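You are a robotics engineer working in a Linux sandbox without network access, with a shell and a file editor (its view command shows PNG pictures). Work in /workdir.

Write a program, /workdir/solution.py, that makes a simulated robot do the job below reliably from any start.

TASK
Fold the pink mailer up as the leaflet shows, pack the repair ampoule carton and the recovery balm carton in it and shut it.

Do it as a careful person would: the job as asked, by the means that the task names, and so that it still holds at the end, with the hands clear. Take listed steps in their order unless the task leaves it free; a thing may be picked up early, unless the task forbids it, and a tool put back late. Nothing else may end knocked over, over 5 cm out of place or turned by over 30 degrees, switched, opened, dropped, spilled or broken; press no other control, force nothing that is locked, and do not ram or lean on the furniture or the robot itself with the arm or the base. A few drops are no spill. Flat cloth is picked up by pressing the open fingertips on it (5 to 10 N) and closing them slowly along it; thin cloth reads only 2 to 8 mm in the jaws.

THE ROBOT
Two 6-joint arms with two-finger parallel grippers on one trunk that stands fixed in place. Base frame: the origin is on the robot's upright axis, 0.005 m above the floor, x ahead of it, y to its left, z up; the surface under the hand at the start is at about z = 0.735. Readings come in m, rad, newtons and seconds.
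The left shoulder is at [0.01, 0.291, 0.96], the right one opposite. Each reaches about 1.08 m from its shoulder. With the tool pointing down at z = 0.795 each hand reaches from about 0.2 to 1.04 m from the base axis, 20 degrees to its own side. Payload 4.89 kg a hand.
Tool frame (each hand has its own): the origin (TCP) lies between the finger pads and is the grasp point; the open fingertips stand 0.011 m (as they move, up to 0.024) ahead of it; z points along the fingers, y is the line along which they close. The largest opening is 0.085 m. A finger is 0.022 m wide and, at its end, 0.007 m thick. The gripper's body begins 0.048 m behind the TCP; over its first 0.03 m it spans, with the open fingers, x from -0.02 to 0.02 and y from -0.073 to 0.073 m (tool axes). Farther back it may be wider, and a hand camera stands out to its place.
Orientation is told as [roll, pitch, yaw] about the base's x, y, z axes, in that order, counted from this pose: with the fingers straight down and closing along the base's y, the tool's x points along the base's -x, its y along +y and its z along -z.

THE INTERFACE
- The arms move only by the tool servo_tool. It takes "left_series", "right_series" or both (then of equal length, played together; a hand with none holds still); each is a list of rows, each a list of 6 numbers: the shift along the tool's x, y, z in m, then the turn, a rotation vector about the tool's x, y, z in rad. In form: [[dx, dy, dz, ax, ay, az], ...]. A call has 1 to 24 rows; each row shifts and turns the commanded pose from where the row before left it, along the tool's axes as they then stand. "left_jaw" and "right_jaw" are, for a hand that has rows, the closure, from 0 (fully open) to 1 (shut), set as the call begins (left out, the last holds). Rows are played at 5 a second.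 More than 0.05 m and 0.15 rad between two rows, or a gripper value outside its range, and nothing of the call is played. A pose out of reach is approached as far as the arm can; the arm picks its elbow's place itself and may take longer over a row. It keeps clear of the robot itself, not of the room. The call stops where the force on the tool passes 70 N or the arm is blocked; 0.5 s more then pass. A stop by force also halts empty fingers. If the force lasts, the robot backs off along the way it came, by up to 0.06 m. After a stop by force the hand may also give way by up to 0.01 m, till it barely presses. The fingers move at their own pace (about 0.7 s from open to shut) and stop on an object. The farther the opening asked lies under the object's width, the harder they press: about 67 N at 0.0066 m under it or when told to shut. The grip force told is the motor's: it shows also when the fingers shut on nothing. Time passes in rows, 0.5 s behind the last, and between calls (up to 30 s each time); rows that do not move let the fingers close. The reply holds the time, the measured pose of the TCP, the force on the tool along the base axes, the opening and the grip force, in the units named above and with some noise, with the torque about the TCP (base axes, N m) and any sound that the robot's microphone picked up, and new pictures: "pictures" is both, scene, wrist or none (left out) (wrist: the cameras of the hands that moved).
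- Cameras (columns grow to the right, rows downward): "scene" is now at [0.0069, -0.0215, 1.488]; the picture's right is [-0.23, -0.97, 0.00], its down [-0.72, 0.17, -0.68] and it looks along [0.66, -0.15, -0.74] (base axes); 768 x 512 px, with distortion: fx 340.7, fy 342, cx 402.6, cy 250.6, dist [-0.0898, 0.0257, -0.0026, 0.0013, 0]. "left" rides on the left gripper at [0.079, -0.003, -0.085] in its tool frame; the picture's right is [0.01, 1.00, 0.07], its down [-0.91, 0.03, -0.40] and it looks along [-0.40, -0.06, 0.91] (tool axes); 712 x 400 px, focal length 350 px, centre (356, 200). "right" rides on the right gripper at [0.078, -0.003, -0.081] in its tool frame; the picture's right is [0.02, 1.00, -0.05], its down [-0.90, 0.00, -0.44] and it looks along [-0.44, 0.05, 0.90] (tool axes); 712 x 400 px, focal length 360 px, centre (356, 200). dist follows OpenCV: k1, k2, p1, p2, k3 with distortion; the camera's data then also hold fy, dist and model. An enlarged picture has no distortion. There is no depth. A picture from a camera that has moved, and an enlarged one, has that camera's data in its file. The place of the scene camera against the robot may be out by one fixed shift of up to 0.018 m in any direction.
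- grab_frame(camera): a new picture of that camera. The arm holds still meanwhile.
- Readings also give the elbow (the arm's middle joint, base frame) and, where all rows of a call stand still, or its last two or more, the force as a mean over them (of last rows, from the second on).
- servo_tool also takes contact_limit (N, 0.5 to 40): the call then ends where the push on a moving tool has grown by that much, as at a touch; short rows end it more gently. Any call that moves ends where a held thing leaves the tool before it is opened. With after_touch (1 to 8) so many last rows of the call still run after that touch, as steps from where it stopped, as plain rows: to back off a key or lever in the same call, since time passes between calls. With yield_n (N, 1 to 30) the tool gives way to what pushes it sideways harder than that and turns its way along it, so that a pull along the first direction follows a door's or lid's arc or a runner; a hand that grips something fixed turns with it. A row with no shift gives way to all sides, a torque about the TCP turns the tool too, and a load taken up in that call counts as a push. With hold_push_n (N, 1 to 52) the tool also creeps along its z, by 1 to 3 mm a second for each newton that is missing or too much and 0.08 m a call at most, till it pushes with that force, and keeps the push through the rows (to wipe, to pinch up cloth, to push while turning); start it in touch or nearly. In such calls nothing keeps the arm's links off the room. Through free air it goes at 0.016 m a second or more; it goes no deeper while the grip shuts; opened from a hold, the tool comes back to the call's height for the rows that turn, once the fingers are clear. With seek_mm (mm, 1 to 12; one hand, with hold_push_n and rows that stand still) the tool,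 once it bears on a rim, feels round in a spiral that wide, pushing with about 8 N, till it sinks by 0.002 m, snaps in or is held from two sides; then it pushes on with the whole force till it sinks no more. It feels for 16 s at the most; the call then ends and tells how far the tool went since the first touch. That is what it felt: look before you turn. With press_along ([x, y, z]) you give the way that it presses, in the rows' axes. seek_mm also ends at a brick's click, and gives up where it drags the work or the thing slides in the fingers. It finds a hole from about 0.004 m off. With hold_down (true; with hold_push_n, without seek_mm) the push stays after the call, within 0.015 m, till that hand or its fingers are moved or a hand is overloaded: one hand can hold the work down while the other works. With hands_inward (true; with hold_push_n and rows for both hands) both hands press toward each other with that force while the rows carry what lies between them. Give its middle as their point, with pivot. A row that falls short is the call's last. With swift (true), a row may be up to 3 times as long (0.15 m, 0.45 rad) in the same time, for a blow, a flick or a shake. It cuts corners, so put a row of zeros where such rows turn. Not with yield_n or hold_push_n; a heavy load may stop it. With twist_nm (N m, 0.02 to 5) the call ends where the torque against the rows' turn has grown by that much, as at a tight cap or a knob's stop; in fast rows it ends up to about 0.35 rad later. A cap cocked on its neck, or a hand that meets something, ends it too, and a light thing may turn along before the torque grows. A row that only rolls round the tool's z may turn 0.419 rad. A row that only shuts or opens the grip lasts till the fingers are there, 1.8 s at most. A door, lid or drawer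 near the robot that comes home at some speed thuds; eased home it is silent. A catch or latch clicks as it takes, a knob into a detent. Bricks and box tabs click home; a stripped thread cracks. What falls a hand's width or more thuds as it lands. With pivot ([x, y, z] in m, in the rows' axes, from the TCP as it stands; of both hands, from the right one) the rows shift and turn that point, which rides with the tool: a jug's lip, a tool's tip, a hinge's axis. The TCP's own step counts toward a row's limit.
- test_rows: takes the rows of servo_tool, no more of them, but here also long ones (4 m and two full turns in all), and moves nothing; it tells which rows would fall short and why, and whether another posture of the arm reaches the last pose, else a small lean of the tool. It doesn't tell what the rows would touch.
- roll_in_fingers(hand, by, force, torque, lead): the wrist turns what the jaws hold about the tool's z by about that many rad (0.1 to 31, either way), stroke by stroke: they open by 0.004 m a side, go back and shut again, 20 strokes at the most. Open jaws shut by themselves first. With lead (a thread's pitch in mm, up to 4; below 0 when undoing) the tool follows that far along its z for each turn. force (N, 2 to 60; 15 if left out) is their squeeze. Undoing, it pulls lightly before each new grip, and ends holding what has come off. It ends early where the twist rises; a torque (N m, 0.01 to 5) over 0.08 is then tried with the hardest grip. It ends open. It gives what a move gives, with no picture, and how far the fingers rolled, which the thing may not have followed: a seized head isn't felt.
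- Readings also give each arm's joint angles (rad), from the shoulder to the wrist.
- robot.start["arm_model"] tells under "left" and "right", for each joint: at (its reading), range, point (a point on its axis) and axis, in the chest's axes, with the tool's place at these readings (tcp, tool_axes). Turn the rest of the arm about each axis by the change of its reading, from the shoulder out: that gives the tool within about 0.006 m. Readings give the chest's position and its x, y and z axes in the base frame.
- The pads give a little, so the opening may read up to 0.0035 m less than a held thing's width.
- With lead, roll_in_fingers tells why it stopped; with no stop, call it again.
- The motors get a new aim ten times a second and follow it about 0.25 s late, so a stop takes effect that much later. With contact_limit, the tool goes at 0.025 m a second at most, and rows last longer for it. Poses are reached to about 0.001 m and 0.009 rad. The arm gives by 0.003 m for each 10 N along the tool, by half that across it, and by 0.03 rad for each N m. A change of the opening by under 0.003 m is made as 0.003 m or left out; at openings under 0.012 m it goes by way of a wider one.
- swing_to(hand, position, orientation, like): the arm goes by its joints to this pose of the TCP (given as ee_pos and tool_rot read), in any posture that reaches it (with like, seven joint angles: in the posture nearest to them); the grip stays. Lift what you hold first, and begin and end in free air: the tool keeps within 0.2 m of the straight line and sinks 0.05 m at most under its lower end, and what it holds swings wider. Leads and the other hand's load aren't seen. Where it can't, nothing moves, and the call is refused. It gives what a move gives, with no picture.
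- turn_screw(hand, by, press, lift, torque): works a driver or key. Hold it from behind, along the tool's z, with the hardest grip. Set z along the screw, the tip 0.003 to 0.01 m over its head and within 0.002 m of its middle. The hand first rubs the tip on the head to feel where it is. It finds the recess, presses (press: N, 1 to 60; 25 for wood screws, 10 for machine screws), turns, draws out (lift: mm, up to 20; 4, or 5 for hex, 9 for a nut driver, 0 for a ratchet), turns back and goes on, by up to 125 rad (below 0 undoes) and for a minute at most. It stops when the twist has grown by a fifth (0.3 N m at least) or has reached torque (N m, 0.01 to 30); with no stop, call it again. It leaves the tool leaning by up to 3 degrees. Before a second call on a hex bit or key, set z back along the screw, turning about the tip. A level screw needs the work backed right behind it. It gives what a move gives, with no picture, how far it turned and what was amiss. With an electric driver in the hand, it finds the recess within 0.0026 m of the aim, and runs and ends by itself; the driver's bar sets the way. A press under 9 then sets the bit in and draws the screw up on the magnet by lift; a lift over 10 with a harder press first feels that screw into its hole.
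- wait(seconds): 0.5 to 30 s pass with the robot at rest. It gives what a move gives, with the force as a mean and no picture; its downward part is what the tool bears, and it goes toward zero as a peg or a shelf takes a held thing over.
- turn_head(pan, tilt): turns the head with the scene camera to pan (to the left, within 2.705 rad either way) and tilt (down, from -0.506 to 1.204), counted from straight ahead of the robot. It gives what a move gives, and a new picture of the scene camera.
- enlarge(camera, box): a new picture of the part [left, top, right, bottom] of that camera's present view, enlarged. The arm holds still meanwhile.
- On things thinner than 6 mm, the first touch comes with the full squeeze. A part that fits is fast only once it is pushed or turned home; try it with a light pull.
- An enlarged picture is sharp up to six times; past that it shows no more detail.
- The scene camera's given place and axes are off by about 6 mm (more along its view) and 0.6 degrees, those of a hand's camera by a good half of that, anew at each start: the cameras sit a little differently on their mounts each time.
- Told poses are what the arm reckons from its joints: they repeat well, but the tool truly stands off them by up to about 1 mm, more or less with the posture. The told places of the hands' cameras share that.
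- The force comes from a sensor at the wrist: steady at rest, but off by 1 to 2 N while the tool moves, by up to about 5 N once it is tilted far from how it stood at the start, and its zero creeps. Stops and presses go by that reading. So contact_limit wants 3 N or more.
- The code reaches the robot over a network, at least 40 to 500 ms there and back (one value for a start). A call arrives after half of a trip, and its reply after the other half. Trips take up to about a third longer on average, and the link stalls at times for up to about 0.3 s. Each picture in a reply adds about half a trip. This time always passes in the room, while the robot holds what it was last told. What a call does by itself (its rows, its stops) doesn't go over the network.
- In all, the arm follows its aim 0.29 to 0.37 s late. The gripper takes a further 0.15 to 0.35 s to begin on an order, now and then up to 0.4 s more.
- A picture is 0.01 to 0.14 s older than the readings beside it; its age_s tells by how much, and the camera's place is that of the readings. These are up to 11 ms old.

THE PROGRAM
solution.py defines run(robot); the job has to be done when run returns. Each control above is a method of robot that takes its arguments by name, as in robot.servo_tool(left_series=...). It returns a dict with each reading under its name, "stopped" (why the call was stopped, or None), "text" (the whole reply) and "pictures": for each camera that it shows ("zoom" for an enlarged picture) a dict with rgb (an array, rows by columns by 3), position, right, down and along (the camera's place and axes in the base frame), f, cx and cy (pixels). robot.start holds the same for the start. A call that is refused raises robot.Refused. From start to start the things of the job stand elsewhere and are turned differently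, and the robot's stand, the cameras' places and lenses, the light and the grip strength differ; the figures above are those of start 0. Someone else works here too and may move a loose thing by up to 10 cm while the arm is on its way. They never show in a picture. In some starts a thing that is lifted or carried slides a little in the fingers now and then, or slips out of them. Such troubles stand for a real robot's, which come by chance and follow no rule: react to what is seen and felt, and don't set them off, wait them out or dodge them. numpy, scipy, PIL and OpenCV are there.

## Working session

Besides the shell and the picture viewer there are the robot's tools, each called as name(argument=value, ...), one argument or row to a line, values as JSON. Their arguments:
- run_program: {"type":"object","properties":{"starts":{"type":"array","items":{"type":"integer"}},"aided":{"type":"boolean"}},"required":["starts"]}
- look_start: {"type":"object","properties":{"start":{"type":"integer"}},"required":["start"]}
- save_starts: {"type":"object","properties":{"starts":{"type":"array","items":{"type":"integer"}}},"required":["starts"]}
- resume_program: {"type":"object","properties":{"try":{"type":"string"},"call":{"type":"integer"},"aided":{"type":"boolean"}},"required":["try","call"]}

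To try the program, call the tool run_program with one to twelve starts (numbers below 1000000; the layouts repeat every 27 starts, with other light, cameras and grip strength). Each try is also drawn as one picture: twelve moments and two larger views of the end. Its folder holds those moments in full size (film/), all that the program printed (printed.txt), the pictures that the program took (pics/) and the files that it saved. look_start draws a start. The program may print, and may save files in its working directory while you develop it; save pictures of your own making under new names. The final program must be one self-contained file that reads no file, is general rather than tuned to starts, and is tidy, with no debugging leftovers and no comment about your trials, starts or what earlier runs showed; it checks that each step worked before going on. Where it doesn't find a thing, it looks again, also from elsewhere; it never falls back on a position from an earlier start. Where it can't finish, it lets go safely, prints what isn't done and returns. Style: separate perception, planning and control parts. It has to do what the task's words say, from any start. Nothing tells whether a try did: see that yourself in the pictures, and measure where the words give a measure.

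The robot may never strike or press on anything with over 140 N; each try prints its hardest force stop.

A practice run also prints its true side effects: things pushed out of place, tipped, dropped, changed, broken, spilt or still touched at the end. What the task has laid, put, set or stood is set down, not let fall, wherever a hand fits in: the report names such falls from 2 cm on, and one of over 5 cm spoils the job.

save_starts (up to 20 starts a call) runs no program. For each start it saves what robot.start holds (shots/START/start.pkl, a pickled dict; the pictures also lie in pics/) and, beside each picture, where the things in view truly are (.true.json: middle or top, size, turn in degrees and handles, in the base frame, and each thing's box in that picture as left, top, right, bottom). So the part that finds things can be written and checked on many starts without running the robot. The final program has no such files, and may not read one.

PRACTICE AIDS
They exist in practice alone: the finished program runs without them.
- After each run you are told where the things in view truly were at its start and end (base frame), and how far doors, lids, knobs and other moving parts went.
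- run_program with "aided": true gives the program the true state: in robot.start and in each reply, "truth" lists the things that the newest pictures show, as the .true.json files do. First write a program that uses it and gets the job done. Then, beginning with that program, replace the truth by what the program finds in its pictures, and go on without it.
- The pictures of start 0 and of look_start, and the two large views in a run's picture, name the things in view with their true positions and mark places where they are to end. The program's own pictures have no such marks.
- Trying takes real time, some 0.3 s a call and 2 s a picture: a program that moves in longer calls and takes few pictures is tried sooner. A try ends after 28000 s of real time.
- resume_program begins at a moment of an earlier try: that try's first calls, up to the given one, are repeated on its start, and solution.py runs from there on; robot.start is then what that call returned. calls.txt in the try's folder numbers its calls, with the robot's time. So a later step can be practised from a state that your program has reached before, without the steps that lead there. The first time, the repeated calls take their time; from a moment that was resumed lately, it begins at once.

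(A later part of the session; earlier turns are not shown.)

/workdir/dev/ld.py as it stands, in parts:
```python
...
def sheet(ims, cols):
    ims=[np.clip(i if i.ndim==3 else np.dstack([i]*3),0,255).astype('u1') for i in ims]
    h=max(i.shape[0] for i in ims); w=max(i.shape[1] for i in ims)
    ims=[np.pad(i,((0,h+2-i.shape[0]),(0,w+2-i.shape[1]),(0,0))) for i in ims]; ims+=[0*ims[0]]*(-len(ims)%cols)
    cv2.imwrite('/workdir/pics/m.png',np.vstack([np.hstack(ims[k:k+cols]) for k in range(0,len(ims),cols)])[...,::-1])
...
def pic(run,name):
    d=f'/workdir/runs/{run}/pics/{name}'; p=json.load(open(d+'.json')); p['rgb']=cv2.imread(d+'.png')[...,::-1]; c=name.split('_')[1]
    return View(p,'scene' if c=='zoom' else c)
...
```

```bash
cd /workdir; sed -n 1,800p solution.py
```

```text
"""Folds the pink mailer, packs the two cartons in it and shuts it. Lengths are in mm, angles in degrees."""

import re
from collections import namedtuple
from contextlib import suppress
from functools import partial

import cv2
import numpy as np
from scipy import ndimage
from scipy.optimize import least_squares
from scipy.spatial.transform import Rotation

# ============================================================================
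# Geometry
# ============================================================================

U, V, Z = np.eye(3)
LEFT, RIGHT = -1, 1
FRONT, BACK = -1, 1
SIDES = (LEFT, RIGHT)
HAND = {LEFT: "left", RIGHT: "right"}


class Failure(Exception):
    """A step that could not be made to work."""


def both(value):
    return dict.fromkeys(SIDES, value)


def sin(degrees):
    return np.sin(np.radians(degrees))


def cos(degrees):
    return np.cos(np.radians(degrees))


def heading(vector):
    return np.degrees(np.arctan2(vector[1], vector[0]))


def wrap(degrees, period=360):
    return (degrees + period / 2) % period - period / 2


def shift(x=0.0, y=0.0, z=0.0):
    pose = np.eye(4)
    pose[:3, 3] = x, y, z
    return pose


def turn(axis, degrees, about=(0, 0, 0)):
    pose = np.eye(4)
    pose[:3, :3] = cv2.Rodrigues(np.radians(degrees) * np.asarray(axis, float))[0]
    pose[:3, 3] = about - pose[:3, :3] @ about
    return pose


def apply(pose, points):
    return np.asarray(points, float) @ pose[:3, :3].T + pose[:3, 3]


def inverse(pose):
    return np.linalg.inv(pose)


def sweep(start, end, step=7.0):
    """Values from just after start up to end, at most step apart."""
    return np.linspace(start, end, int(np.ceil(abs(end - start) / step)) + 1)[1:]


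# ============================================================================
# The mailer
# ============================================================================
# Its frame: the origin on the table under the floor's middle, u to the right, v towards the lid.

SKIN = 1.5                  # half the card's thickness
HALF_DEPTH = 54.0           # to the creases of the front and back walls
HALF_WIDTH = 90.7           # to the creases of the outer walls
WALL = 63.0
RIM = WALL + SKIN
LID = 105.0
EAR_CREASE = 87.5
WING_CREASE = 79.2
TUCK_REST = 54              # what the tuck flap keeps of its fold
TUCKED = 60                 # the lid's angle from which its tuck flap is behind the front wall

Panel = namedtuple("Panel", "parent crease axis outline")


def cut_panels():
    """The flat blank: each panel with the panel it hangs on, its crease and its outline."""
    def panel(parent, crease, axis, outline, mirror=(1, 1)):
        flat = np.array([crease, *outline], float) * mirror
        points = np.column_stack([flat, np.full(len(flat), SKIN)])
        return Panel(parent, points[0], axis, points[1:])

    def whole(half):
        return half + [(-u, v) for u, v in reversed(half)]

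    def strip(start, end, half):
        return [(start, -half), (end, -half), (end, half), (start, half)]

    wall = whole([(87.5, 54), (87.5, 117)])
    tuck = whole([(75.5, 222), (75.5, 259), (72.5, 269), (65.5, 276), (56, 278.5)])
    ear = [(87.5, 56.5), (137.5, 56.5), (137.5, 99.5), (112, 114), (87.5, 116)]
    wing = [(79.2, 118.5), (93, 122), (105, 129), (120, 143), (133.3, 164), (133.3, 196), (79.2, 215)]
    inner = [(160.7, -51), (221.5, -48), (221.5, 48), (160.7, 51)]
    panels = {
        "floor": panel(None, (0, 0), U, strip(-90.7, 90.7, 54)),
        "front": panel("floor", (0, 54), -U, wall, (1, -1)),
        "back": panel("floor", (0, 54), U, wall),
        "lid": panel("back", (0, 117), U, whole([(80.5, 117), (80.5, 222)])),
        "tuck": panel("lid", (0, 222), U, tuck),
    }
    for side, name in HAND.items():
        axis, mirror = -side * V, (side, 1)
        panels.update({
            name + " front ear": panel("front", (87.5, 0), axis, ear, (side, -1)),
            name + " back ear": panel("back", (87.5, 0), axis, ear, mirror),
            name + " wing": panel("lid", (79.2, 0), axis, wing, mirror),
            name + " outer": panel("floor", (90.7, 0), axis, strip(90.7, 153.7, 55), mirror),
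            name + " top": panel(name + " outer", (153.7, 0), axis, strip(153.7, 160.7, 51), mirror),
            name + " inner": panel(name + " top", (160.7, 0), axis, inner, mirror),
        })
    return panels


PANELS = cut_panels()


def faces(folds, eye=None):
    """The panels' outlines with the creases folded by these angles: in mid card, or as an eye sees them."""
    placed, outlines = {None: np.eye(4)}, []
    for name, panel in PANELS.items():
        placed[name] = placed[panel.parent] @ turn(panel.axis, folds.get(name, 0), panel.crease)
        towards = 0 if eye is None else np.sign(apply(inverse(placed[name]), eye)[2])
        outlines.append(apply(placed[name], panel.outline + towards * SKIN * Z))
    return outlines


def corners_at(frame, folds, eye=None):
    return apply(frame, np.vstack(faces(folds, eye)))


def with_lid_at(folds, lid):
    """The folds with the lid either sprung open or held down by its tuck flap inside the box."""
    return {**folds, "lid": lid, "tuck": TUCK_REST if lid < TUCKED else 179 - lid}


# ============================================================================
# Perception
# ============================================================================

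class View:
    """A picture with its camera, in mm."""

    def __init__(self, picture, camera):
        self.camera = camera
        self.rgb = np.asarray(picture["rgb"], np.float32)
        self.told = shift(*1000 * np.array(picture["position"]))
        axes = np.column_stack([picture[axis] for axis in ("right", "down", "along")])
        self.told[:3, :3] = Rotation.from_matrix(axes).as_matrix()
        self.pose = self.told
        self.focal = np.array([picture["f"], picture.get("fy", picture["f"])])
        self.centre = np.array([picture["cx"], picture["cy"]]) - 0.5
        self.lens = picture.get("dist", (0, 0, 0, 0, 0))

    def mount(self, error):
        """Correct the told pose by a shift and a turn in the camera's own axes."""
        self.pose = self.told @ shift(*error[:3]) @ turn(error[3:], 1)
        return self

    def project(self, points):
        local = apply(inverse(self.pose), points)
        x, y = np.moveaxis(local[..., :2] / np.maximum(local[..., 2:], 1), -1, 0)
        k1, k2, p1, p2, k3 = self.lens
        r2 = x * x + y * y
        gain = 1 + k1 * r2 + k2 * r2 ** 2 + k3 * r2 ** 3
        bent = (x * gain + 2 * p1 * x * y + p2 * (r2 + 2 * x * x),
                y * gain + p1 * (r2 + 2 * y * y) + 2 * p2 * x * y)
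        return np.stack(bent, -1) * self.focal + self.centre

    def sample(self, points):
        """The colours at a grid of points; black outside the picture."""
        return cv2.remap(self.rgb, self.project(points).astype(np.float32), None, cv2.INTER_LINEAR)


def grid(frame, half_u, half_v, step):
    """Points on a frame's ground plane, in rows along u."""
    u, v = np.meshgrid(np.arange(-half_u, half_u + 1, step), np.arange(-half_v, half_v + 1, step))
    return apply(frame, np.dstack([u, v, 0 * u]))


def table_white(view, frame):
    """The colour of the bare table round a frame, which shows the light's cast."""
    colours = view.sample(grid(frame @ shift(y=120), 450, 240, 10)).reshape(-1, 3)
    colours = colours[colours.min(1) > 70]
    if len(colours) < 20:
        return np.full(3, 200.0)
    ratio = colours[:, 0] / colours[:, 1]
    return np.median(colours[ratio < np.percentile(ratio, 20) + 0.06], axis=0)


def pinkness(view, frame):
    """Per pixel: about 0 on anything grey, 1 or more on the mailer."""
    white = table_white(view, frame)
    return (view.rgb[..., 0] - view.rgb[..., 1] * white[0] / white[1]) / 45


def fill(polygons, shape):
    mask = np.zeros(shape, np.uint8)
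    for polygon in polygons:
        cv2.fillPoly(mask, [np.round(np.clip(polygon, -9999, 9999) * 16).astype(np.int32)], 1, shift=4)
    return mask


def pick(image, pixels):
    return cv2.remap(image, np.float32(pixels), None, cv2.INTER_LINEAR, borderMode=cv2.BORDER_REPLICATE)


def eye_in(view, frame):
    return apply(inverse(frame), view.pose[:3, 3])


class Overlay:
    """Compares the mailer's outline with the pink in a view, both thrown onto the table."""

    STEP = 4.0

    def __init__(self, view, frame, half=560):
        self.view, self.frame, self.half = view, frame, half
        points = grid(frame, half, half, self.STEP)
        pink = np.float32(np.clip(pinkness(view, frame), 0, 1))
        hidden = view.sample(points).max(-1) < 45
        self.votes = np.float32(np.where(hidden, 0, 2 * pick(pink, view.project(points)) - 1))
        # A cut edge in front of other panels shows as a thin line without pink.
        self.scale = view.focal[0] / np.linalg.norm(eye_in(view, frame))
        seams = cv2.morphologyEx(pink, cv2.MORPH_BLACKHAT, np.ones((2 * int(3 * self.scale) + 1,) * 2))
        self.seams = np.maximum(seams - 0.15, 0)

    def shape(self, frame, folds):
        eye = eye_in(self.view, self.frame)
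        outlines = [apply(inverse(self.frame) @ frame, face) for face in faces(folds, eye_in(self.view, frame))]
        thrown = [eye[:2] + (face - eye)[:, :2] * eye[2] / np.maximum(eye[2] - face[:, 2:], 20)
                  for face in outlines]
        return fill([(face + self.half) / self.STEP for face in thrown], self.votes.shape)

    def best_frame(self, frame, folds, yaws):
        found = []
        for yaw in yaws:
            shape = self.shape(frame @ turn(Z, yaw), folds)
            left, top, width, height = cv2.boundingRect(shape)
            stamp = np.float32(shape[top:top + height, left:left + width])
            _, score, _, place = cv2.minMaxLoc(cv2.matchTemplate(self.votes, stamp, cv2.TM_CCORR))
            way = self.frame[:3, :2] @ (np.subtract(place, (left, top)) * self.STEP)
            found.append((score - 0.5 * abs(yaw), shift(*way) @ frame @ turn(Z, yaw)))
        return max(found, key=lambda item: item[0])[1]

    def match(self, frame, folds):
        edges = [np.int32(16 * self.view.project(apply(frame, face))) for face in faces(folds)]
        lines = cv2.polylines(np.zeros_like(self.seams), edges, True, 1, int(3 * self.scale + 1), shift=4)
        return (self.shape(frame, folds) * self.votes).sum() + 0.5 * (lines * self.seams).sum() / self.scale ** 2

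    def best_fold(self, frame, folds, name):
        def score(angle):
            return self.match(frame, {**folds, name: angle}) - 0.3 * abs(angle - expected)

        expected = folds.get(name, 0)
        return max(np.arange(-9, np.clip(expected + 28, 76, 121), 3), key=score)

    def best_lid(self, frame, folds):
        states = [with_lid_at(folds, lid) for lid in range(0, 91, 2)]
        return max(states, key=lambda state: self.match(frame, state) + state["lid"])

    def agreement(self, frame, folds):
        """The share of the outline's inside that is pink, of what can be seen of it."""
        votes = self.votes[self.shape(frame, folds) > 0]
        return (votes > 0).sum() / max((votes != 0).sum(), len(votes) / 2)


def edge_weights(spacing=5.0):
    """Matrices that make points along all panel edges, and their directions, from the corners."""
    corners = np.eye(sum(len(panel.outline) for panel in PANELS.values()))
    points, directions, first = [], [], 0
    for panel in PANELS.values():
        count = len(panel.outline)
        for here, there in zip(range(count), np.roll(range(count), -1)):
            length = np.linalg.norm(panel.outline[there] - panel.outline[here])
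            along = (corners[first + there] - corners[first + here]) / length
            for distance in np.arange(3, length - 2, spacing):
                points.append(corners[first + here] + distance * along)
                directions.append(along)
        first += count
    return np.array(points), np.array(directions)


EDGE_POINTS, EDGE_DIRECTIONS = edge_weights()


def edge_marks(view, pink, frame, folds, reach):
    """Pair points of the expected outline with the nearest end of the pink, within reach mm."""
    eye = eye_in(view, frame)
    scale = view.focal[0] / np.linalg.norm(eye)
    corners = corners_at(frame, folds, eye)
    pixels = view.project(EDGE_POINTS @ corners)
    normals = (view.project((EDGE_POINTS + EDGE_DIRECTIONS) @ corners) - pixels) @ [[0, 1], [-1, 0]]
    normals /= np.linalg.norm(normals, axis=1, keepdims=True) + 1e-9
    shape = fill([view.project(apply(frame, face)) for face in faces(folds, eye)], pink.shape)
    aside = normals * max(4 * scale, 2)
    behind, ahead = pick(np.float32(shape), [pixels - aside, pixels + aside]).round()
    normals *= (behind - ahead)[:, None]
    offsets = np.linspace(-1.5, 1.5, 61) * max(reach * scale, 4)
    profiles = pick(np.clip(pink, 0, 1 if reach > 4 else 3), pixels[:, None] + offsets[:, None] * normals[:, None])
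    drops = -ndimage.gaussian_filter1d(profiles, 4, order=1)[:, 10:-10] * 10
    peak = drops.argmax(1)
    good = np.flatnonzero((drops.max(1) > 0.25) & (peak > 0) & (peak < 40))
    # Where several edges lie along one stretch of the outline, the outermost one counts.
    good = good[np.argsort(peak[good])]
    stretches = (pixels + offsets[10 + peak, None] * normals) // (5 * scale)
    good = good[np.unique(stretches[good], axis=0, return_index=True)[1]]
    found = view.project(EDGE_POINTS @ corners_at(frame, folds)) + offsets[10 + peak, None] * normals
    return EDGE_POINTS[good], found[good], normals[good] / scale


MOUNT_SPREAD = {"scene": [10.0] * 3 + [0.6] * 3, "left": [3.0] * 3 + [0.35] * 3, "right": [3.0] * 3 + [0.35] * 3}

Fit = namedtuple("Fit", "frame folds mounts misfit")


def fit_outline(views, frame, folds, loose=(), rough_mounts=None):
    """Settle the mailer's place and its loose creases, or the cameras' mounts, on the seen edges."""
    cameras = rough_mounts or {}
    spread = np.concatenate([[50, 50, 20] + [3] * len(loose), *(MOUNT_SPREAD[name] for name in cameras)])
    pinks = [np.float32(pinkness(view, frame)) for view in views]

    def unpack(guess):
        guess = guess * spread
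        mounts = dict(zip(cameras, guess[3 + len(loose):].reshape(-1, 6)))
        for view in views if cameras else ():
            view.mount(mounts[view.camera])
        bent = {name: folds.get(name, 0) + more for name, more in zip(loose, guess[3:])}
        return frame @ shift(*guess[:2]) @ turn(Z, guess[2]), {**folds, **bent}, mounts

    def gaps(guess):
        corners = corners_at(*unpack(guess)[:2])
        return np.concatenate([((view.project(weights @ corners) - found) * normals).sum(1)
                               for view, (weights, found, normals) in zip(views, marks)])

    def residuals(guess):
        gap = gaps(guess)
        return np.r_[gap / np.hypot(1, 3 * gap / reach), guess]

    guess = np.concatenate([np.zeros(3 + len(loose)), *cameras.values()]) / spread
    for reach in (24, 16, 10, 6, 4) if cameras else (12, 7, 4):
< truncated lines 359-447 >
...turingElement(cv2.MORPH_ELLIPSE, (int(16 / step) + 1,) * 2)
    labels = ndimage.label(cv2.dilate(mask, bridge))[0]
    patch = points[(labels == labels.flat[broad.argmax()]) & (mask > 0)]
    if len(patch) * step ** 2 < 500:
        return None
    _, sides, yaw = cv2.minAreaRect(np.float32(patch[:, :2]))
    yaw = wrap(yaw + 90 * (sides[0] > sides[1]) + 90, 180) - 90
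    below = shift(*view.pose[:2, 3], frame[2, 3]) @ turn(Z, yaw)
    local = apply(inverse(below), patch)[:, :2]
    low, high = local.min(0), local.max(0)
    # A side that faces the camera is seen down to its foot on the table.
    foot = 1 / (1 - CARTON_HEIGHT / eye_in(view, frame)[2])
    low, high = np.where(low > 0, low * foot, low), np.where(high < 0, high * foot, high)
    width, length = high - low
    if not (14 < width < 62 and 55 < length < 120):
        return None
    return Carton(below @ shift(*(low + high) / 2), width, length)


def measure_across(view, carton, colour):
    """The carton with its sides put where its colour ends most sharply, as seen from right above."""
    step, half = 0.2, carton.width / 2 + 6
    rim = int(9 / step)
    points = grid(carton.frame @ shift(z=CARTON_HEIGHT), half, 0.35 * carton.length, step)
    rise = ndimage.gaussian_filter1d(tint_at(view, carton.frame, points, colour).mean(0), 4, order=1)
    across = step * np.arange(len(rise)) - half
    left, right = across[:rim][rise[:rim].argmax()], across[-rim:][rise[-rim:].argmin()]
    return Carton(carton.frame @ shift((left + right) / 2), right - left, carton.length)


def is_whole(carton):
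    return 32 < carton.width < 55 and 77 < carton.length < 106


def coincide(carton, other):
    first, second = (apply(sight.frame, [-30 * V, 30 * V]) for sight in (carton, other))
    return np.abs(first - second).max() < 12


def has_stayed(carton, before, now, reach=25):
    """Whether two views show the print on the carton's near half in one place; glare may hide the rest."""
    def pattern(view, margin):
        near = carton.frame @ shift(0, -carton.length / 4, CARTON_HEIGHT)
        light = view.sample(grid(near, carton.width // 2 + 5 + margin, carton.length // 4 + margin, 1)).mean(-1)
        return cv2.blur(light, (3, 3)) - cv2.blur(light, (9, 9))

    scores = cv2.matchTemplate(pattern(now, reach), pattern(before, 0), cv2.TM_CCOEFF_NORMED)
    _, likeness, _, (across, along) = cv2.minMaxLoc(scores)
    return likeness > 0.3 and abs(across - reach) <= 4 and abs(along - reach) <= 8


def shows_inside(view, frame, colour):
    """Whether a carton's colour is seen on the box's floor."""
    points = grid(frame @ shift(z=CARTON_HEIGHT), 80, 50, 2)
    return (cv2.blur(tint_at(view, frame, points, colour), (3, 3)) > 0.03).sum() > 100


def sticks_out(view, frame):
    """Whether, seen from above, the tuck flap shows in front of the box."""
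    pixels = view.project(grid(frame @ shift(0, -72, 85), 50, 4, 2))
    return (pick(np.float32(pinkness(view, frame)), pixels) > 0.5).mean() > 0.25


class Eyes:
    """Takes pictures and applies what is known of the cameras' mounts."""

    def __init__(self, robot):
        self.robot = robot
        self.mounts = {name: np.zeros(6) for name in MOUNT_SPREAD}
        self.scene = View(robot.start["pictures"]["scene"], "scene")

    def grab(self, camera):
        picture = self.robot.grab_frame(camera=camera)["pictures"][camera]
        return View(picture, camera).mount(self.mounts[camera])

    def turn_head(self, pan, tilt):
        self.scene = View(self.robot.turn_head(pan=pan, tilt=tilt)["pictures"]["scene"], "scene")

    def zoom(self, points):
        """An enlarged picture of the scene camera that takes in these points."""
        pixels = self.scene.mount(self.mounts["scene"]).project(points)
        whole = np.array(self.scene.rgb.shape[1::-1])
        half = whole / 2 * np.clip(((np.ptp(pixels, axis=0) + 24) / whole).max(), 1 / 6, 0.9)
        middle = np.clip((pixels.min(0) + pixels.max(0)) / 2, half, whole - half)
        box = [int(edge) for edge in (*middle - half, *middle + half)]
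        picture = self.robot.enlarge(camera="scene", box=box)["pictures"]["zoom"]
        return View(picture, "scene").mount(self.mounts["scene"])


# ============================================================================
# Planning
# ============================================================================
# Poses of the tool in the mailer's frame, written for the right hand and mirrored for the left.

OPEN, SHUT = 85.0, 0.0
ORIGIN, TIP, HEEL, TOE = (0, 0, 0), (0, 0, 24), (-11, 0, 24), (11, 0, 24)
PAD, FINGER = 6.5, 13.5     # a finger's thickness at its tip and just behind


def finger_reach(opening):
    """How far the fingertips stand ahead of the tool's origin."""
    return np.sqrt(57.49 ** 2 - (opening / 2 - 5.7) ** 2) - 33.1


def tool(out=0.0, front=0.0, spin=90.0):
    """An attitude: pointing down, with the camera spun from the robot's side (0) to the other
    hand's (90), then leaning out to the hand's own side and to the front."""
    down = np.eye(4)
    down[:3, :3] = np.column_stack([-V, -U, -Z])
    return turn(U, front) @ turn(V, out) @ turn(Z, -spin) @ down


def put(point, attitude, tip):
    """The pose with that attitude whose own point tip lies at point."""
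    return shift(*point) @ attitude @ shift(*-np.asarray(tip, float))


def touch(point, normal, attitude):
    """The pose in which the shut fingertips touch a surface at that point."""
    facing = attitude[:3, :3].T @ normal
    half = np.array([TOE[0], PAD])
    contact = -half * np.clip(facing[:2] / 0.3, -1, 1)
    overlap = half @ np.abs(facing[:2]) + contact @ facing[:2]
    return put(point + overlap * normal, attitude, (*contact, TIP[2]))


def for_hand(side, pose):
    return np.diag([side, 1, 1, 1]) @ pose @ np.diag([1, side, 1, 1])


def arc(pose_at, *angles, step=7.0):
    """The poses along a fold that runs through these angles."""
    return [pose_at(angle) for start, end in zip(angles, angles[1:]) for angle in sweep(start, end, step)]


SHOULDER = np.array([60.0, -420.0, 960.0])
HAND_LENGTH, WRIST_OFFSET, WRIST_LINK, LONGEST_STRETCH = 242.0, 134.0, 100.0, 805.0


def stretch(side, pose):
    """How far a pose in the base frame takes the forearm's end from the shoulder."""
    wrist = pose[:3, 3] - HAND_LENGTH * pose[:3, 2] - SHOULDER * (1, side, 1)
    azimuth = heading(wrist) - side * np.degrees(np.arcsin(min(1, WRIST_OFFSET / np.hypot(*wrist[:2]))))
    plane = np.array([(cos(azimuth), sin(azimuth), 0), Z])
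    ahead, up = plane @ pose[:3, 2]
    return np.linalg.norm(plane @ wrist - WRIST_LINK * np.array([-up, ahead]) / np.hypot(ahead, up))


def within_reach(side, pose, pivot=TIP):
    """The pose, leaned about a point of its own towards the robot as far as the arm needs it."""
    axis = np.cross(pose[:3, 2], (1, 0, 0))
    for lean in range(40):
        leaned = turn(axis / np.linalg.norm(axis), lean, apply(pose, pivot)) @ pose
        if stretch(side, leaned) < LONGEST_STRETCH:
            break
    return leaned


PARKED = put((300, -60, 180), tool(15, spin=0), TIP)
STOOD_BACK = shift(50, -120) @ PARKED
OVERVIEW = put((150, -60, 310), tool(15, spin=0), TIP)
SIDE_VIEW = put((210, 60, 270), tool(45), TIP)
LID_VIEW = put((210, 0, 110), tool(70), TIP)
LOOKOUTS = (PARKED, shift(20, 110, 60) @ PARKED, OVERVIEW, shift(120, 0, 80) @ PARKED)


# --- Sliding the blank until its front wall overhangs the table

EDGE_DISTANCE = 70.0
NOTCH = (137.5 + PAD, 55 + TOE[0])      # of fingertips in the corner between an ear and a side flap
NOTCH_SLACK = 5.0


def on_blank(height):
    return put((125, 0, height), tool(20), HEEL)


def pushing_end(side, way):
    """The edge by which a side flap has to be pushed for the blank to go that way."""
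    return BACK if apply(way, side * NOTCH[0] * U)[1] < 0 else FRONT


def by_notch(end, height):
    return put((NOTCH[0] + NOTCH_SLACK, end * (NOTCH[1] + NOTCH_SLACK), height), tool(spin=0), TIP)


def into_notch(side, end):
    return shift(-side * (NOTCH_SLACK - 1), -end * NOTCH_SLACK)


def notch_too_far(side, frame):
    """Whether leaning does not bring that side's own hand to the notch behind its side flap."""
    return stretch(side, frame @ for_hand(side, by_notch(BACK, 0))) > LONGEST_STRETCH + 95


def drawn_in(side):
    """How the blank moves when a single finger draws that side forward."""
    return turn(Z, -side * 18, (-side * 108, 45, 0))


def work_place(edge, obstacles):
    """The place on the table's edge, and a later turn, that leave room for the hands and suit both arms."""
    def cost(choice):
        place = choice[0] @ turn(Z, choice[1])
        spots = [apply(inverse(place), obstacle) for obstacle in obstacles]
        crowding = [np.interp(v, (70, 150, 300), (345, 270, 220)) - abs(u) for u, v, _ in spots]
        straining = [stretch(side, place @ for_hand(side, farthest)) - LONGEST_STRETCH for side in SIDES]
        return np.sum(np.square([*np.maximum(crowding + straining, 0), 0.08 * place[1, 3], 0.5 * choice[1]]))

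    farthest = shift(70, 20) @ behind_wing(-25)
    places = [edge @ shift(along, EDGE_DISTANCE) for along in range(-150, 151, 10)]
    return min(((place, yaw) for place in places for yaw in range(-15, 16, 3)), key=cost)


# --- Back wall

FROM_FRONT = turn(Z, 15) @ tool(front=60, spin=0)


def on_overhang(height):
    return put((30, -104, height), FROM_FRONT, TOE)


def on_floor(height):
    return put((-10, -20, height), FROM_FRONT, TOE)


def under_tuck(angle):
    """Beyond the wing the blank rests on the fingertip alone, too flat to slide off the table."""
    raised = turn(U, angle, (0, HALF_DEPTH, SKIN))
    return touch(apply(raised, (48, 246, 0)), -raised[:3, 2], tool(64))


# --- Front wall, by which the mailer is also held

WALL_GAP = 30.0
BACKED_OFF = shift(z=-64)   # coming and going along the fingers, the knuckles pass outside a folded wing
FRONT_WALL_REST = 58        # the most that it keeps of its fold when let go


def on_floor_from_side(height):
    return put((10, -10, height), tool(30, spin=0), (0, -PAD, TIP[2]))


def under_front_wall(angle):
    point = apply(turn(U, -angle, (0, -HALF_DEPTH, SKIN)), (25, -104, 0))
    return put(point, turn(Z, 30) @ tool(front=45, spin=0), HEEL)


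def on_front_wall(angle):
    upright = put((45, -HALF_DEPTH, RIM - 4), tool(50), ORIGIN)
    return turn(U, 90 - angle, (0, -HALF_DEPTH, SKIN)) @ upright


# --- Ears

EARS_GAP = 26.0


def behind_ear(end, wall, angle, radius=38.0):
    """The hand swerves as the ear nears its wall, so that the knuckles clear that wall."""
    outside = 11 * cos(angle) - radius * sin(angle)
    height = max(24, (23 + outside * cos(wall)) / sin(wall))
    upright = (EAR_CREASE + radius * cos(angle) + SKIN * sin(angle), end * (HALF_DEPTH + outside), height)
    point = apply(turn(U, end * (wall - 90), (0, end * HALF_DEPTH, SKIN)), upright)
    return put(point, turn(Z, -end * np.interp(angle, (70, 150), (0, 27))) @ tool(45), TOE)


def on_ears(back_ear, back_wall, radius=61.0):
    """One fingertip on each ear of a side; the back one draws its ear and the back wall upright."""
    angle = back_wall - np.interp(back_wall, (70, 90), (53, 56.5))
    point = (np.interp(back_wall, (70, 78, 90), (EAR_CREASE + 30 * cos(back_ear), 87, 85)),
             HALF_DEPTH - radius * sin(angle), SKIN + radius * cos(angle))
    return put(point, tool(15), (0, EARS_GAP / 2 + PAD, finger_reach(EARS_GAP)))


# --- Side walls

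LOWER_PAD, UPPER_NAIL = (0, -OPEN / 2, finger_reach(OPEN)), (0, PAD, TIP[2])


def scoop(u, height, blade=LOWER_PAD):
    """A fingertip as a shovel: the lower one of the open hand, or the upper one of the shut hand."""
    return put((u, 0, height), tool(45, spin=0), blade)


def under_side_flap(angle, radius=112.0, blade=LOWER_PAD):
    return scoop(HALF_WIDTH + radius * cos(angle) + SKIN * sin(angle), SKIN + radius * sin(angle), blade)


ROLL_GAP = 56.0
SQUEEZED = 9.9              # the opening at which outer wall, ears and inner wall lie tight
# Opening, height and lean, such that the inner fingertip hardly slides on the wall that it turns.
PINCHES = ((43, 38, 0), (32, 28, 0), (32, 16, 0), (26, 17, 0), (20, 17, 1), (14.2, 20, 2), (11.1, 24, -1), (8, 24, -1))


def over_wall_top(angle, radius=47.0):
    """The inner finger pushes nearly end on, as an open finger curls under a load on its back."""
    point = (HALF_WIDTH - 7 * sin(angle / 2) - radius * sin(angle) + 8.5 * cos(angle), 0,
             RIM + 7 * cos(angle / 2) + radius * cos(angle) + 8.5 * sin(angle))
    return put(point, tool(np.clip(85 - angle, 0, 50), spin=0), (0, ROLL_GAP / 2 + 5, finger_reach(ROLL_GAP) - 5))


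def round_rolled_wall(angle):
    """The outer finger raises an outer wall whose inner wall already leans over the ears."""
    point = (HALF_WIDTH + 52 * cos(angle) + 2 * sin(angle), 0, SKIN + 52 * sin(angle) - 2 * cos(angle))
    return put(point, tool(55, spin=0), (0, -ROLL_GAP / 2, finger_reach(ROLL_GAP)))


def astride_side_wall(gap, height, lean):
    """The outer finger lies against the outer wall while the inner one closes in."""
    return put((HALF_WIDTH + 2, 0, height), tool(lean, spin=0), (0, -gap / 2, finger_reach(gap)))


def rocking(gap):
    """Leaning out, the inner finger takes the load off tabs that stick on the floor."""
    return arc(partial(astride_side_wall, gap, 20), 0, np.clip(1.5 * gap - 13, 3, 8), 0, step=1.5)


def on_wall_top(height):
    return put((84, 0, height), tool(spin=0), TIP)


# --- Cartons (in the carton's frame, the same for both hands)

SLANTS = (0, 22, -15)       # of the line of sight, to get away from glare
LONGEST_CROSSWISE = 98.5    # a carton that looks longer may leave no room for the tuck flap
END_GRIP, DIP = 20.0, 17.0  # how far from its end a carton is held to go in lengthwise, and how it slopes


def carton_view(side, carton, slant):
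    in_sight = (20, 0, 134)
    above = put(ORIGIN, tool(front=slant, spin=0), in_sight)
    return inverse(carton.frame) @ within_reach(side, carton.frame @ above, in_sight)


def carton_grip(side, carton, lengthwise):
    point, lean = ((0, END_GRIP - carton.length / 2, 7), DIP) if lengthwise else ((0, -14, 5), 0)
    wanted = put(point, tool(front=lean, spin=0), (0, 0, finger_reach(carton.width)))
    return inverse(carton.frame) @ within_reach(side, carton.frame @ wanted)


def against_back_wall(side, carton, push, height):
    """A carton's place crosswise, rolled so that the knuckles clear the side wall."""
    place = shift(side * 35, HALF_DEPTH - SKIN - carton.length / 2 + push, height)
    return place @ turn(V, -side * 13, (-side * carton.width / 2, 0, 0))


def along_front_wall(side, carton, gap, height):
    """A carton's place lengthwise, its free end dipped, as the knuckles have to stay above the walls.

    Until near the floor, the hand leans off the lid and the free end swings clear of the other carton.
    """
    free, high = carton.length - END_GRIP, height > 10
```

```bash
cd /workdir; for s in 22 23 24 25 26; do echo == $s; cat runs/082_start$s/printed.txt; ls runs/082_start$s; ls runs/082_start$s/pics | grep png | tr '\n' ' '; done
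```

```text
== 22
The mailer is folded, packed and shut.
calls.txt
film
film.png
pics
printed.txt
solution.py
000_left.png 000_right.png 000_scene.png 001_scene.png 009_left.png 010_right.png 013_left.png 014_right.png 017_zoom.png 018_left.png 019_right.png 030_zoom.png 055_zoom.png 072_zoom.png 082_zoom.png 103_zoom.png 123_zoom.png 133_zoom.png 150_zoom.png 188_zoom.png 224_zoom.png 226_left.png 227_right.png 230_left.png 232_left.png 233_right.png 237_right.png 239_left.png 240_right.png 243_left.png 245_left.png 257_zoom.png 258_zoom.png 260_left.png 261_right.png 264_right.png 266_right.png 278_zoom.png 279_zoom.png 289_zoom.png 307_zoom.png 329_zoom.png 334_zoom.png 336_left.png 346_left.png 352_zoom.png 354_left.png == 23
The mailer is folded, packed and shut.
calls.txt
film
film.png
pics
printed.txt
solution.py
000_left.png 000_right.png 000_scene.png 001_scene.png 009_left.png 010_right.png 012_left.png 013_right.png 016_zoom.png 017_left.png 018_right.png 028_zoom.png 052_zoom.png 068_zoom.png 077_zoom.png 098_zoom.png 118_zoom.png 129_zoom.png 146_zoom.png 179_zoom.png 215_zoom.png 218_left.png 219_right.png 222_left.png 224_left.png 225_right.png 228_right.png 230_left.png 231_right.png 234_left.png 236_left.png 249_zoom.png 256_zoom.png 257_zoom.png 259_left.png 260_right.png 263_right.png 266_right.png 279_zoom.png 285_zoom.png 286_zoom.png 296_zoom.png 314_zoom.png 336_zoom.png 341_zoom.png 343_left.png 353_left.png 359_zoom.png 361_left.png == 24
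The mailer is folded, packed and shut.
calls.txt
film
film.png
pics
printed.txt
solution.py
000_left.png 000_right.png 000_scene.png 001_scene.png 009_left.png 010_right.png 012_left.png 013_right.png 016_zoom.png 017_left.png 018_right.png 029_zoom.png 053_zoom.png 069_zoom.png 078_zoom.png 099_zoom.png 119_zoom.png 129_zoom.png 146_zoom.png 178_zoom.png 209_zoom.png 211_left.png 212_right.png 215_left.png 217_left.png 218_right.png 221_right.png 223_left.png 224_right.png 227_left.png 230_left.png 242_zoom.png 243_zoom.png 245_left.png 246_right.png 249_right.png 251_right.png 263_zoom.png 264_zoom.png 274_zoom.png 292_zoom.png 314_zoom.png 319_zoom.png 321_left.png 331_left.png 337_zoom.png 339_left.png == 25
Trouble trying to raise the back wall: the back crease stands at 0 degrees
The mailer is folded, packed and shut.
calls.txt
film
film.png
pics
printed.txt
solution.py
000_left.png 000_right.png 000_scene.png 001_scene.png 009_left.png 010_right.png 012_left.png 013_right.png 016_zoom.png 017_left.png 018_right.png 029_zoom.png 053_zoom.png 056_zoom.png 064_zoom.png 087_zoom.png 101_zoom.png 110_zoom.png 123_zoom.png 142_zoom.png 153_zoom.png 169_zoom.png 202_zoom.png 237_zoom.png 239_left.png 240_right.png 243_left.png 245_left.png 246_right.png 250_right.png 252_left.png 253_right.png 256_left.png 258_left.png 271_zoom.png 278_zoom.png 279_zoom.png 281_left.png 282_right.png 285_right.png 287_right.png 300_zoom.png 306_zoom.png 307_zoom.png 317_zoom.png 335_zoom.png 357_zoom.png 362_zoom.png 364_right.png 374_right.png 380_zoom.png 382_right.png == 26
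The mailer is folded, packed and shut.
calls.txt
film
film.png
pics
printed.txt
solution.py
000_left.png 000_right.png 000_scene.png 001_scene.png 009_left.png 010_right.png 012_left.png 013_right.png 016_zoom.png 017_left.png 018_right.png 029_zoom.png 053_zoom.png 070_zoom.png 079_zoom.png 100_zoom.png 120_zoom.png 130_zoom.png 147_zoom.png 186_zoom.png 221_zoom.png 223_left.png 224_right.png 227_left.png 229_left.png 230_right.png 233_right.png 236_left.png 237_right.png 240_left.png 242_left.png 255_zoom.png 262_zoom.png 263_zoom.png 265_left.png 266_right.png 269_right.png 271_right.png 284_zoom.png 291_zoom.png 292_zoom.png 301_zoom.png 320_zoom.png 341_zoom.png 346_zoom.png 348_left.png 358_left.png 364_zoom.png 366_left.png 
```

```bash
cd /workdir/dev; cat > v82.py <<'E'
from ld import *
L=[('22','307_zoom','352_zoom','354_left'),('23','314_zoom','359_zoom','361_left'),('24','292_zoom','337_zoom','339_left'),('25','335_zoom','380_zoom','382_right'),('26','320_zoom','364_zoom','366_left')]
ims=[]
for s,*ns in L:
    for n in ns: ims.append(cv2.resize(pic('082_start'+s,n).rgb,(480,320)))
sheet(ims,3)
E
python3 v82.py
```

```text
(no output)
```

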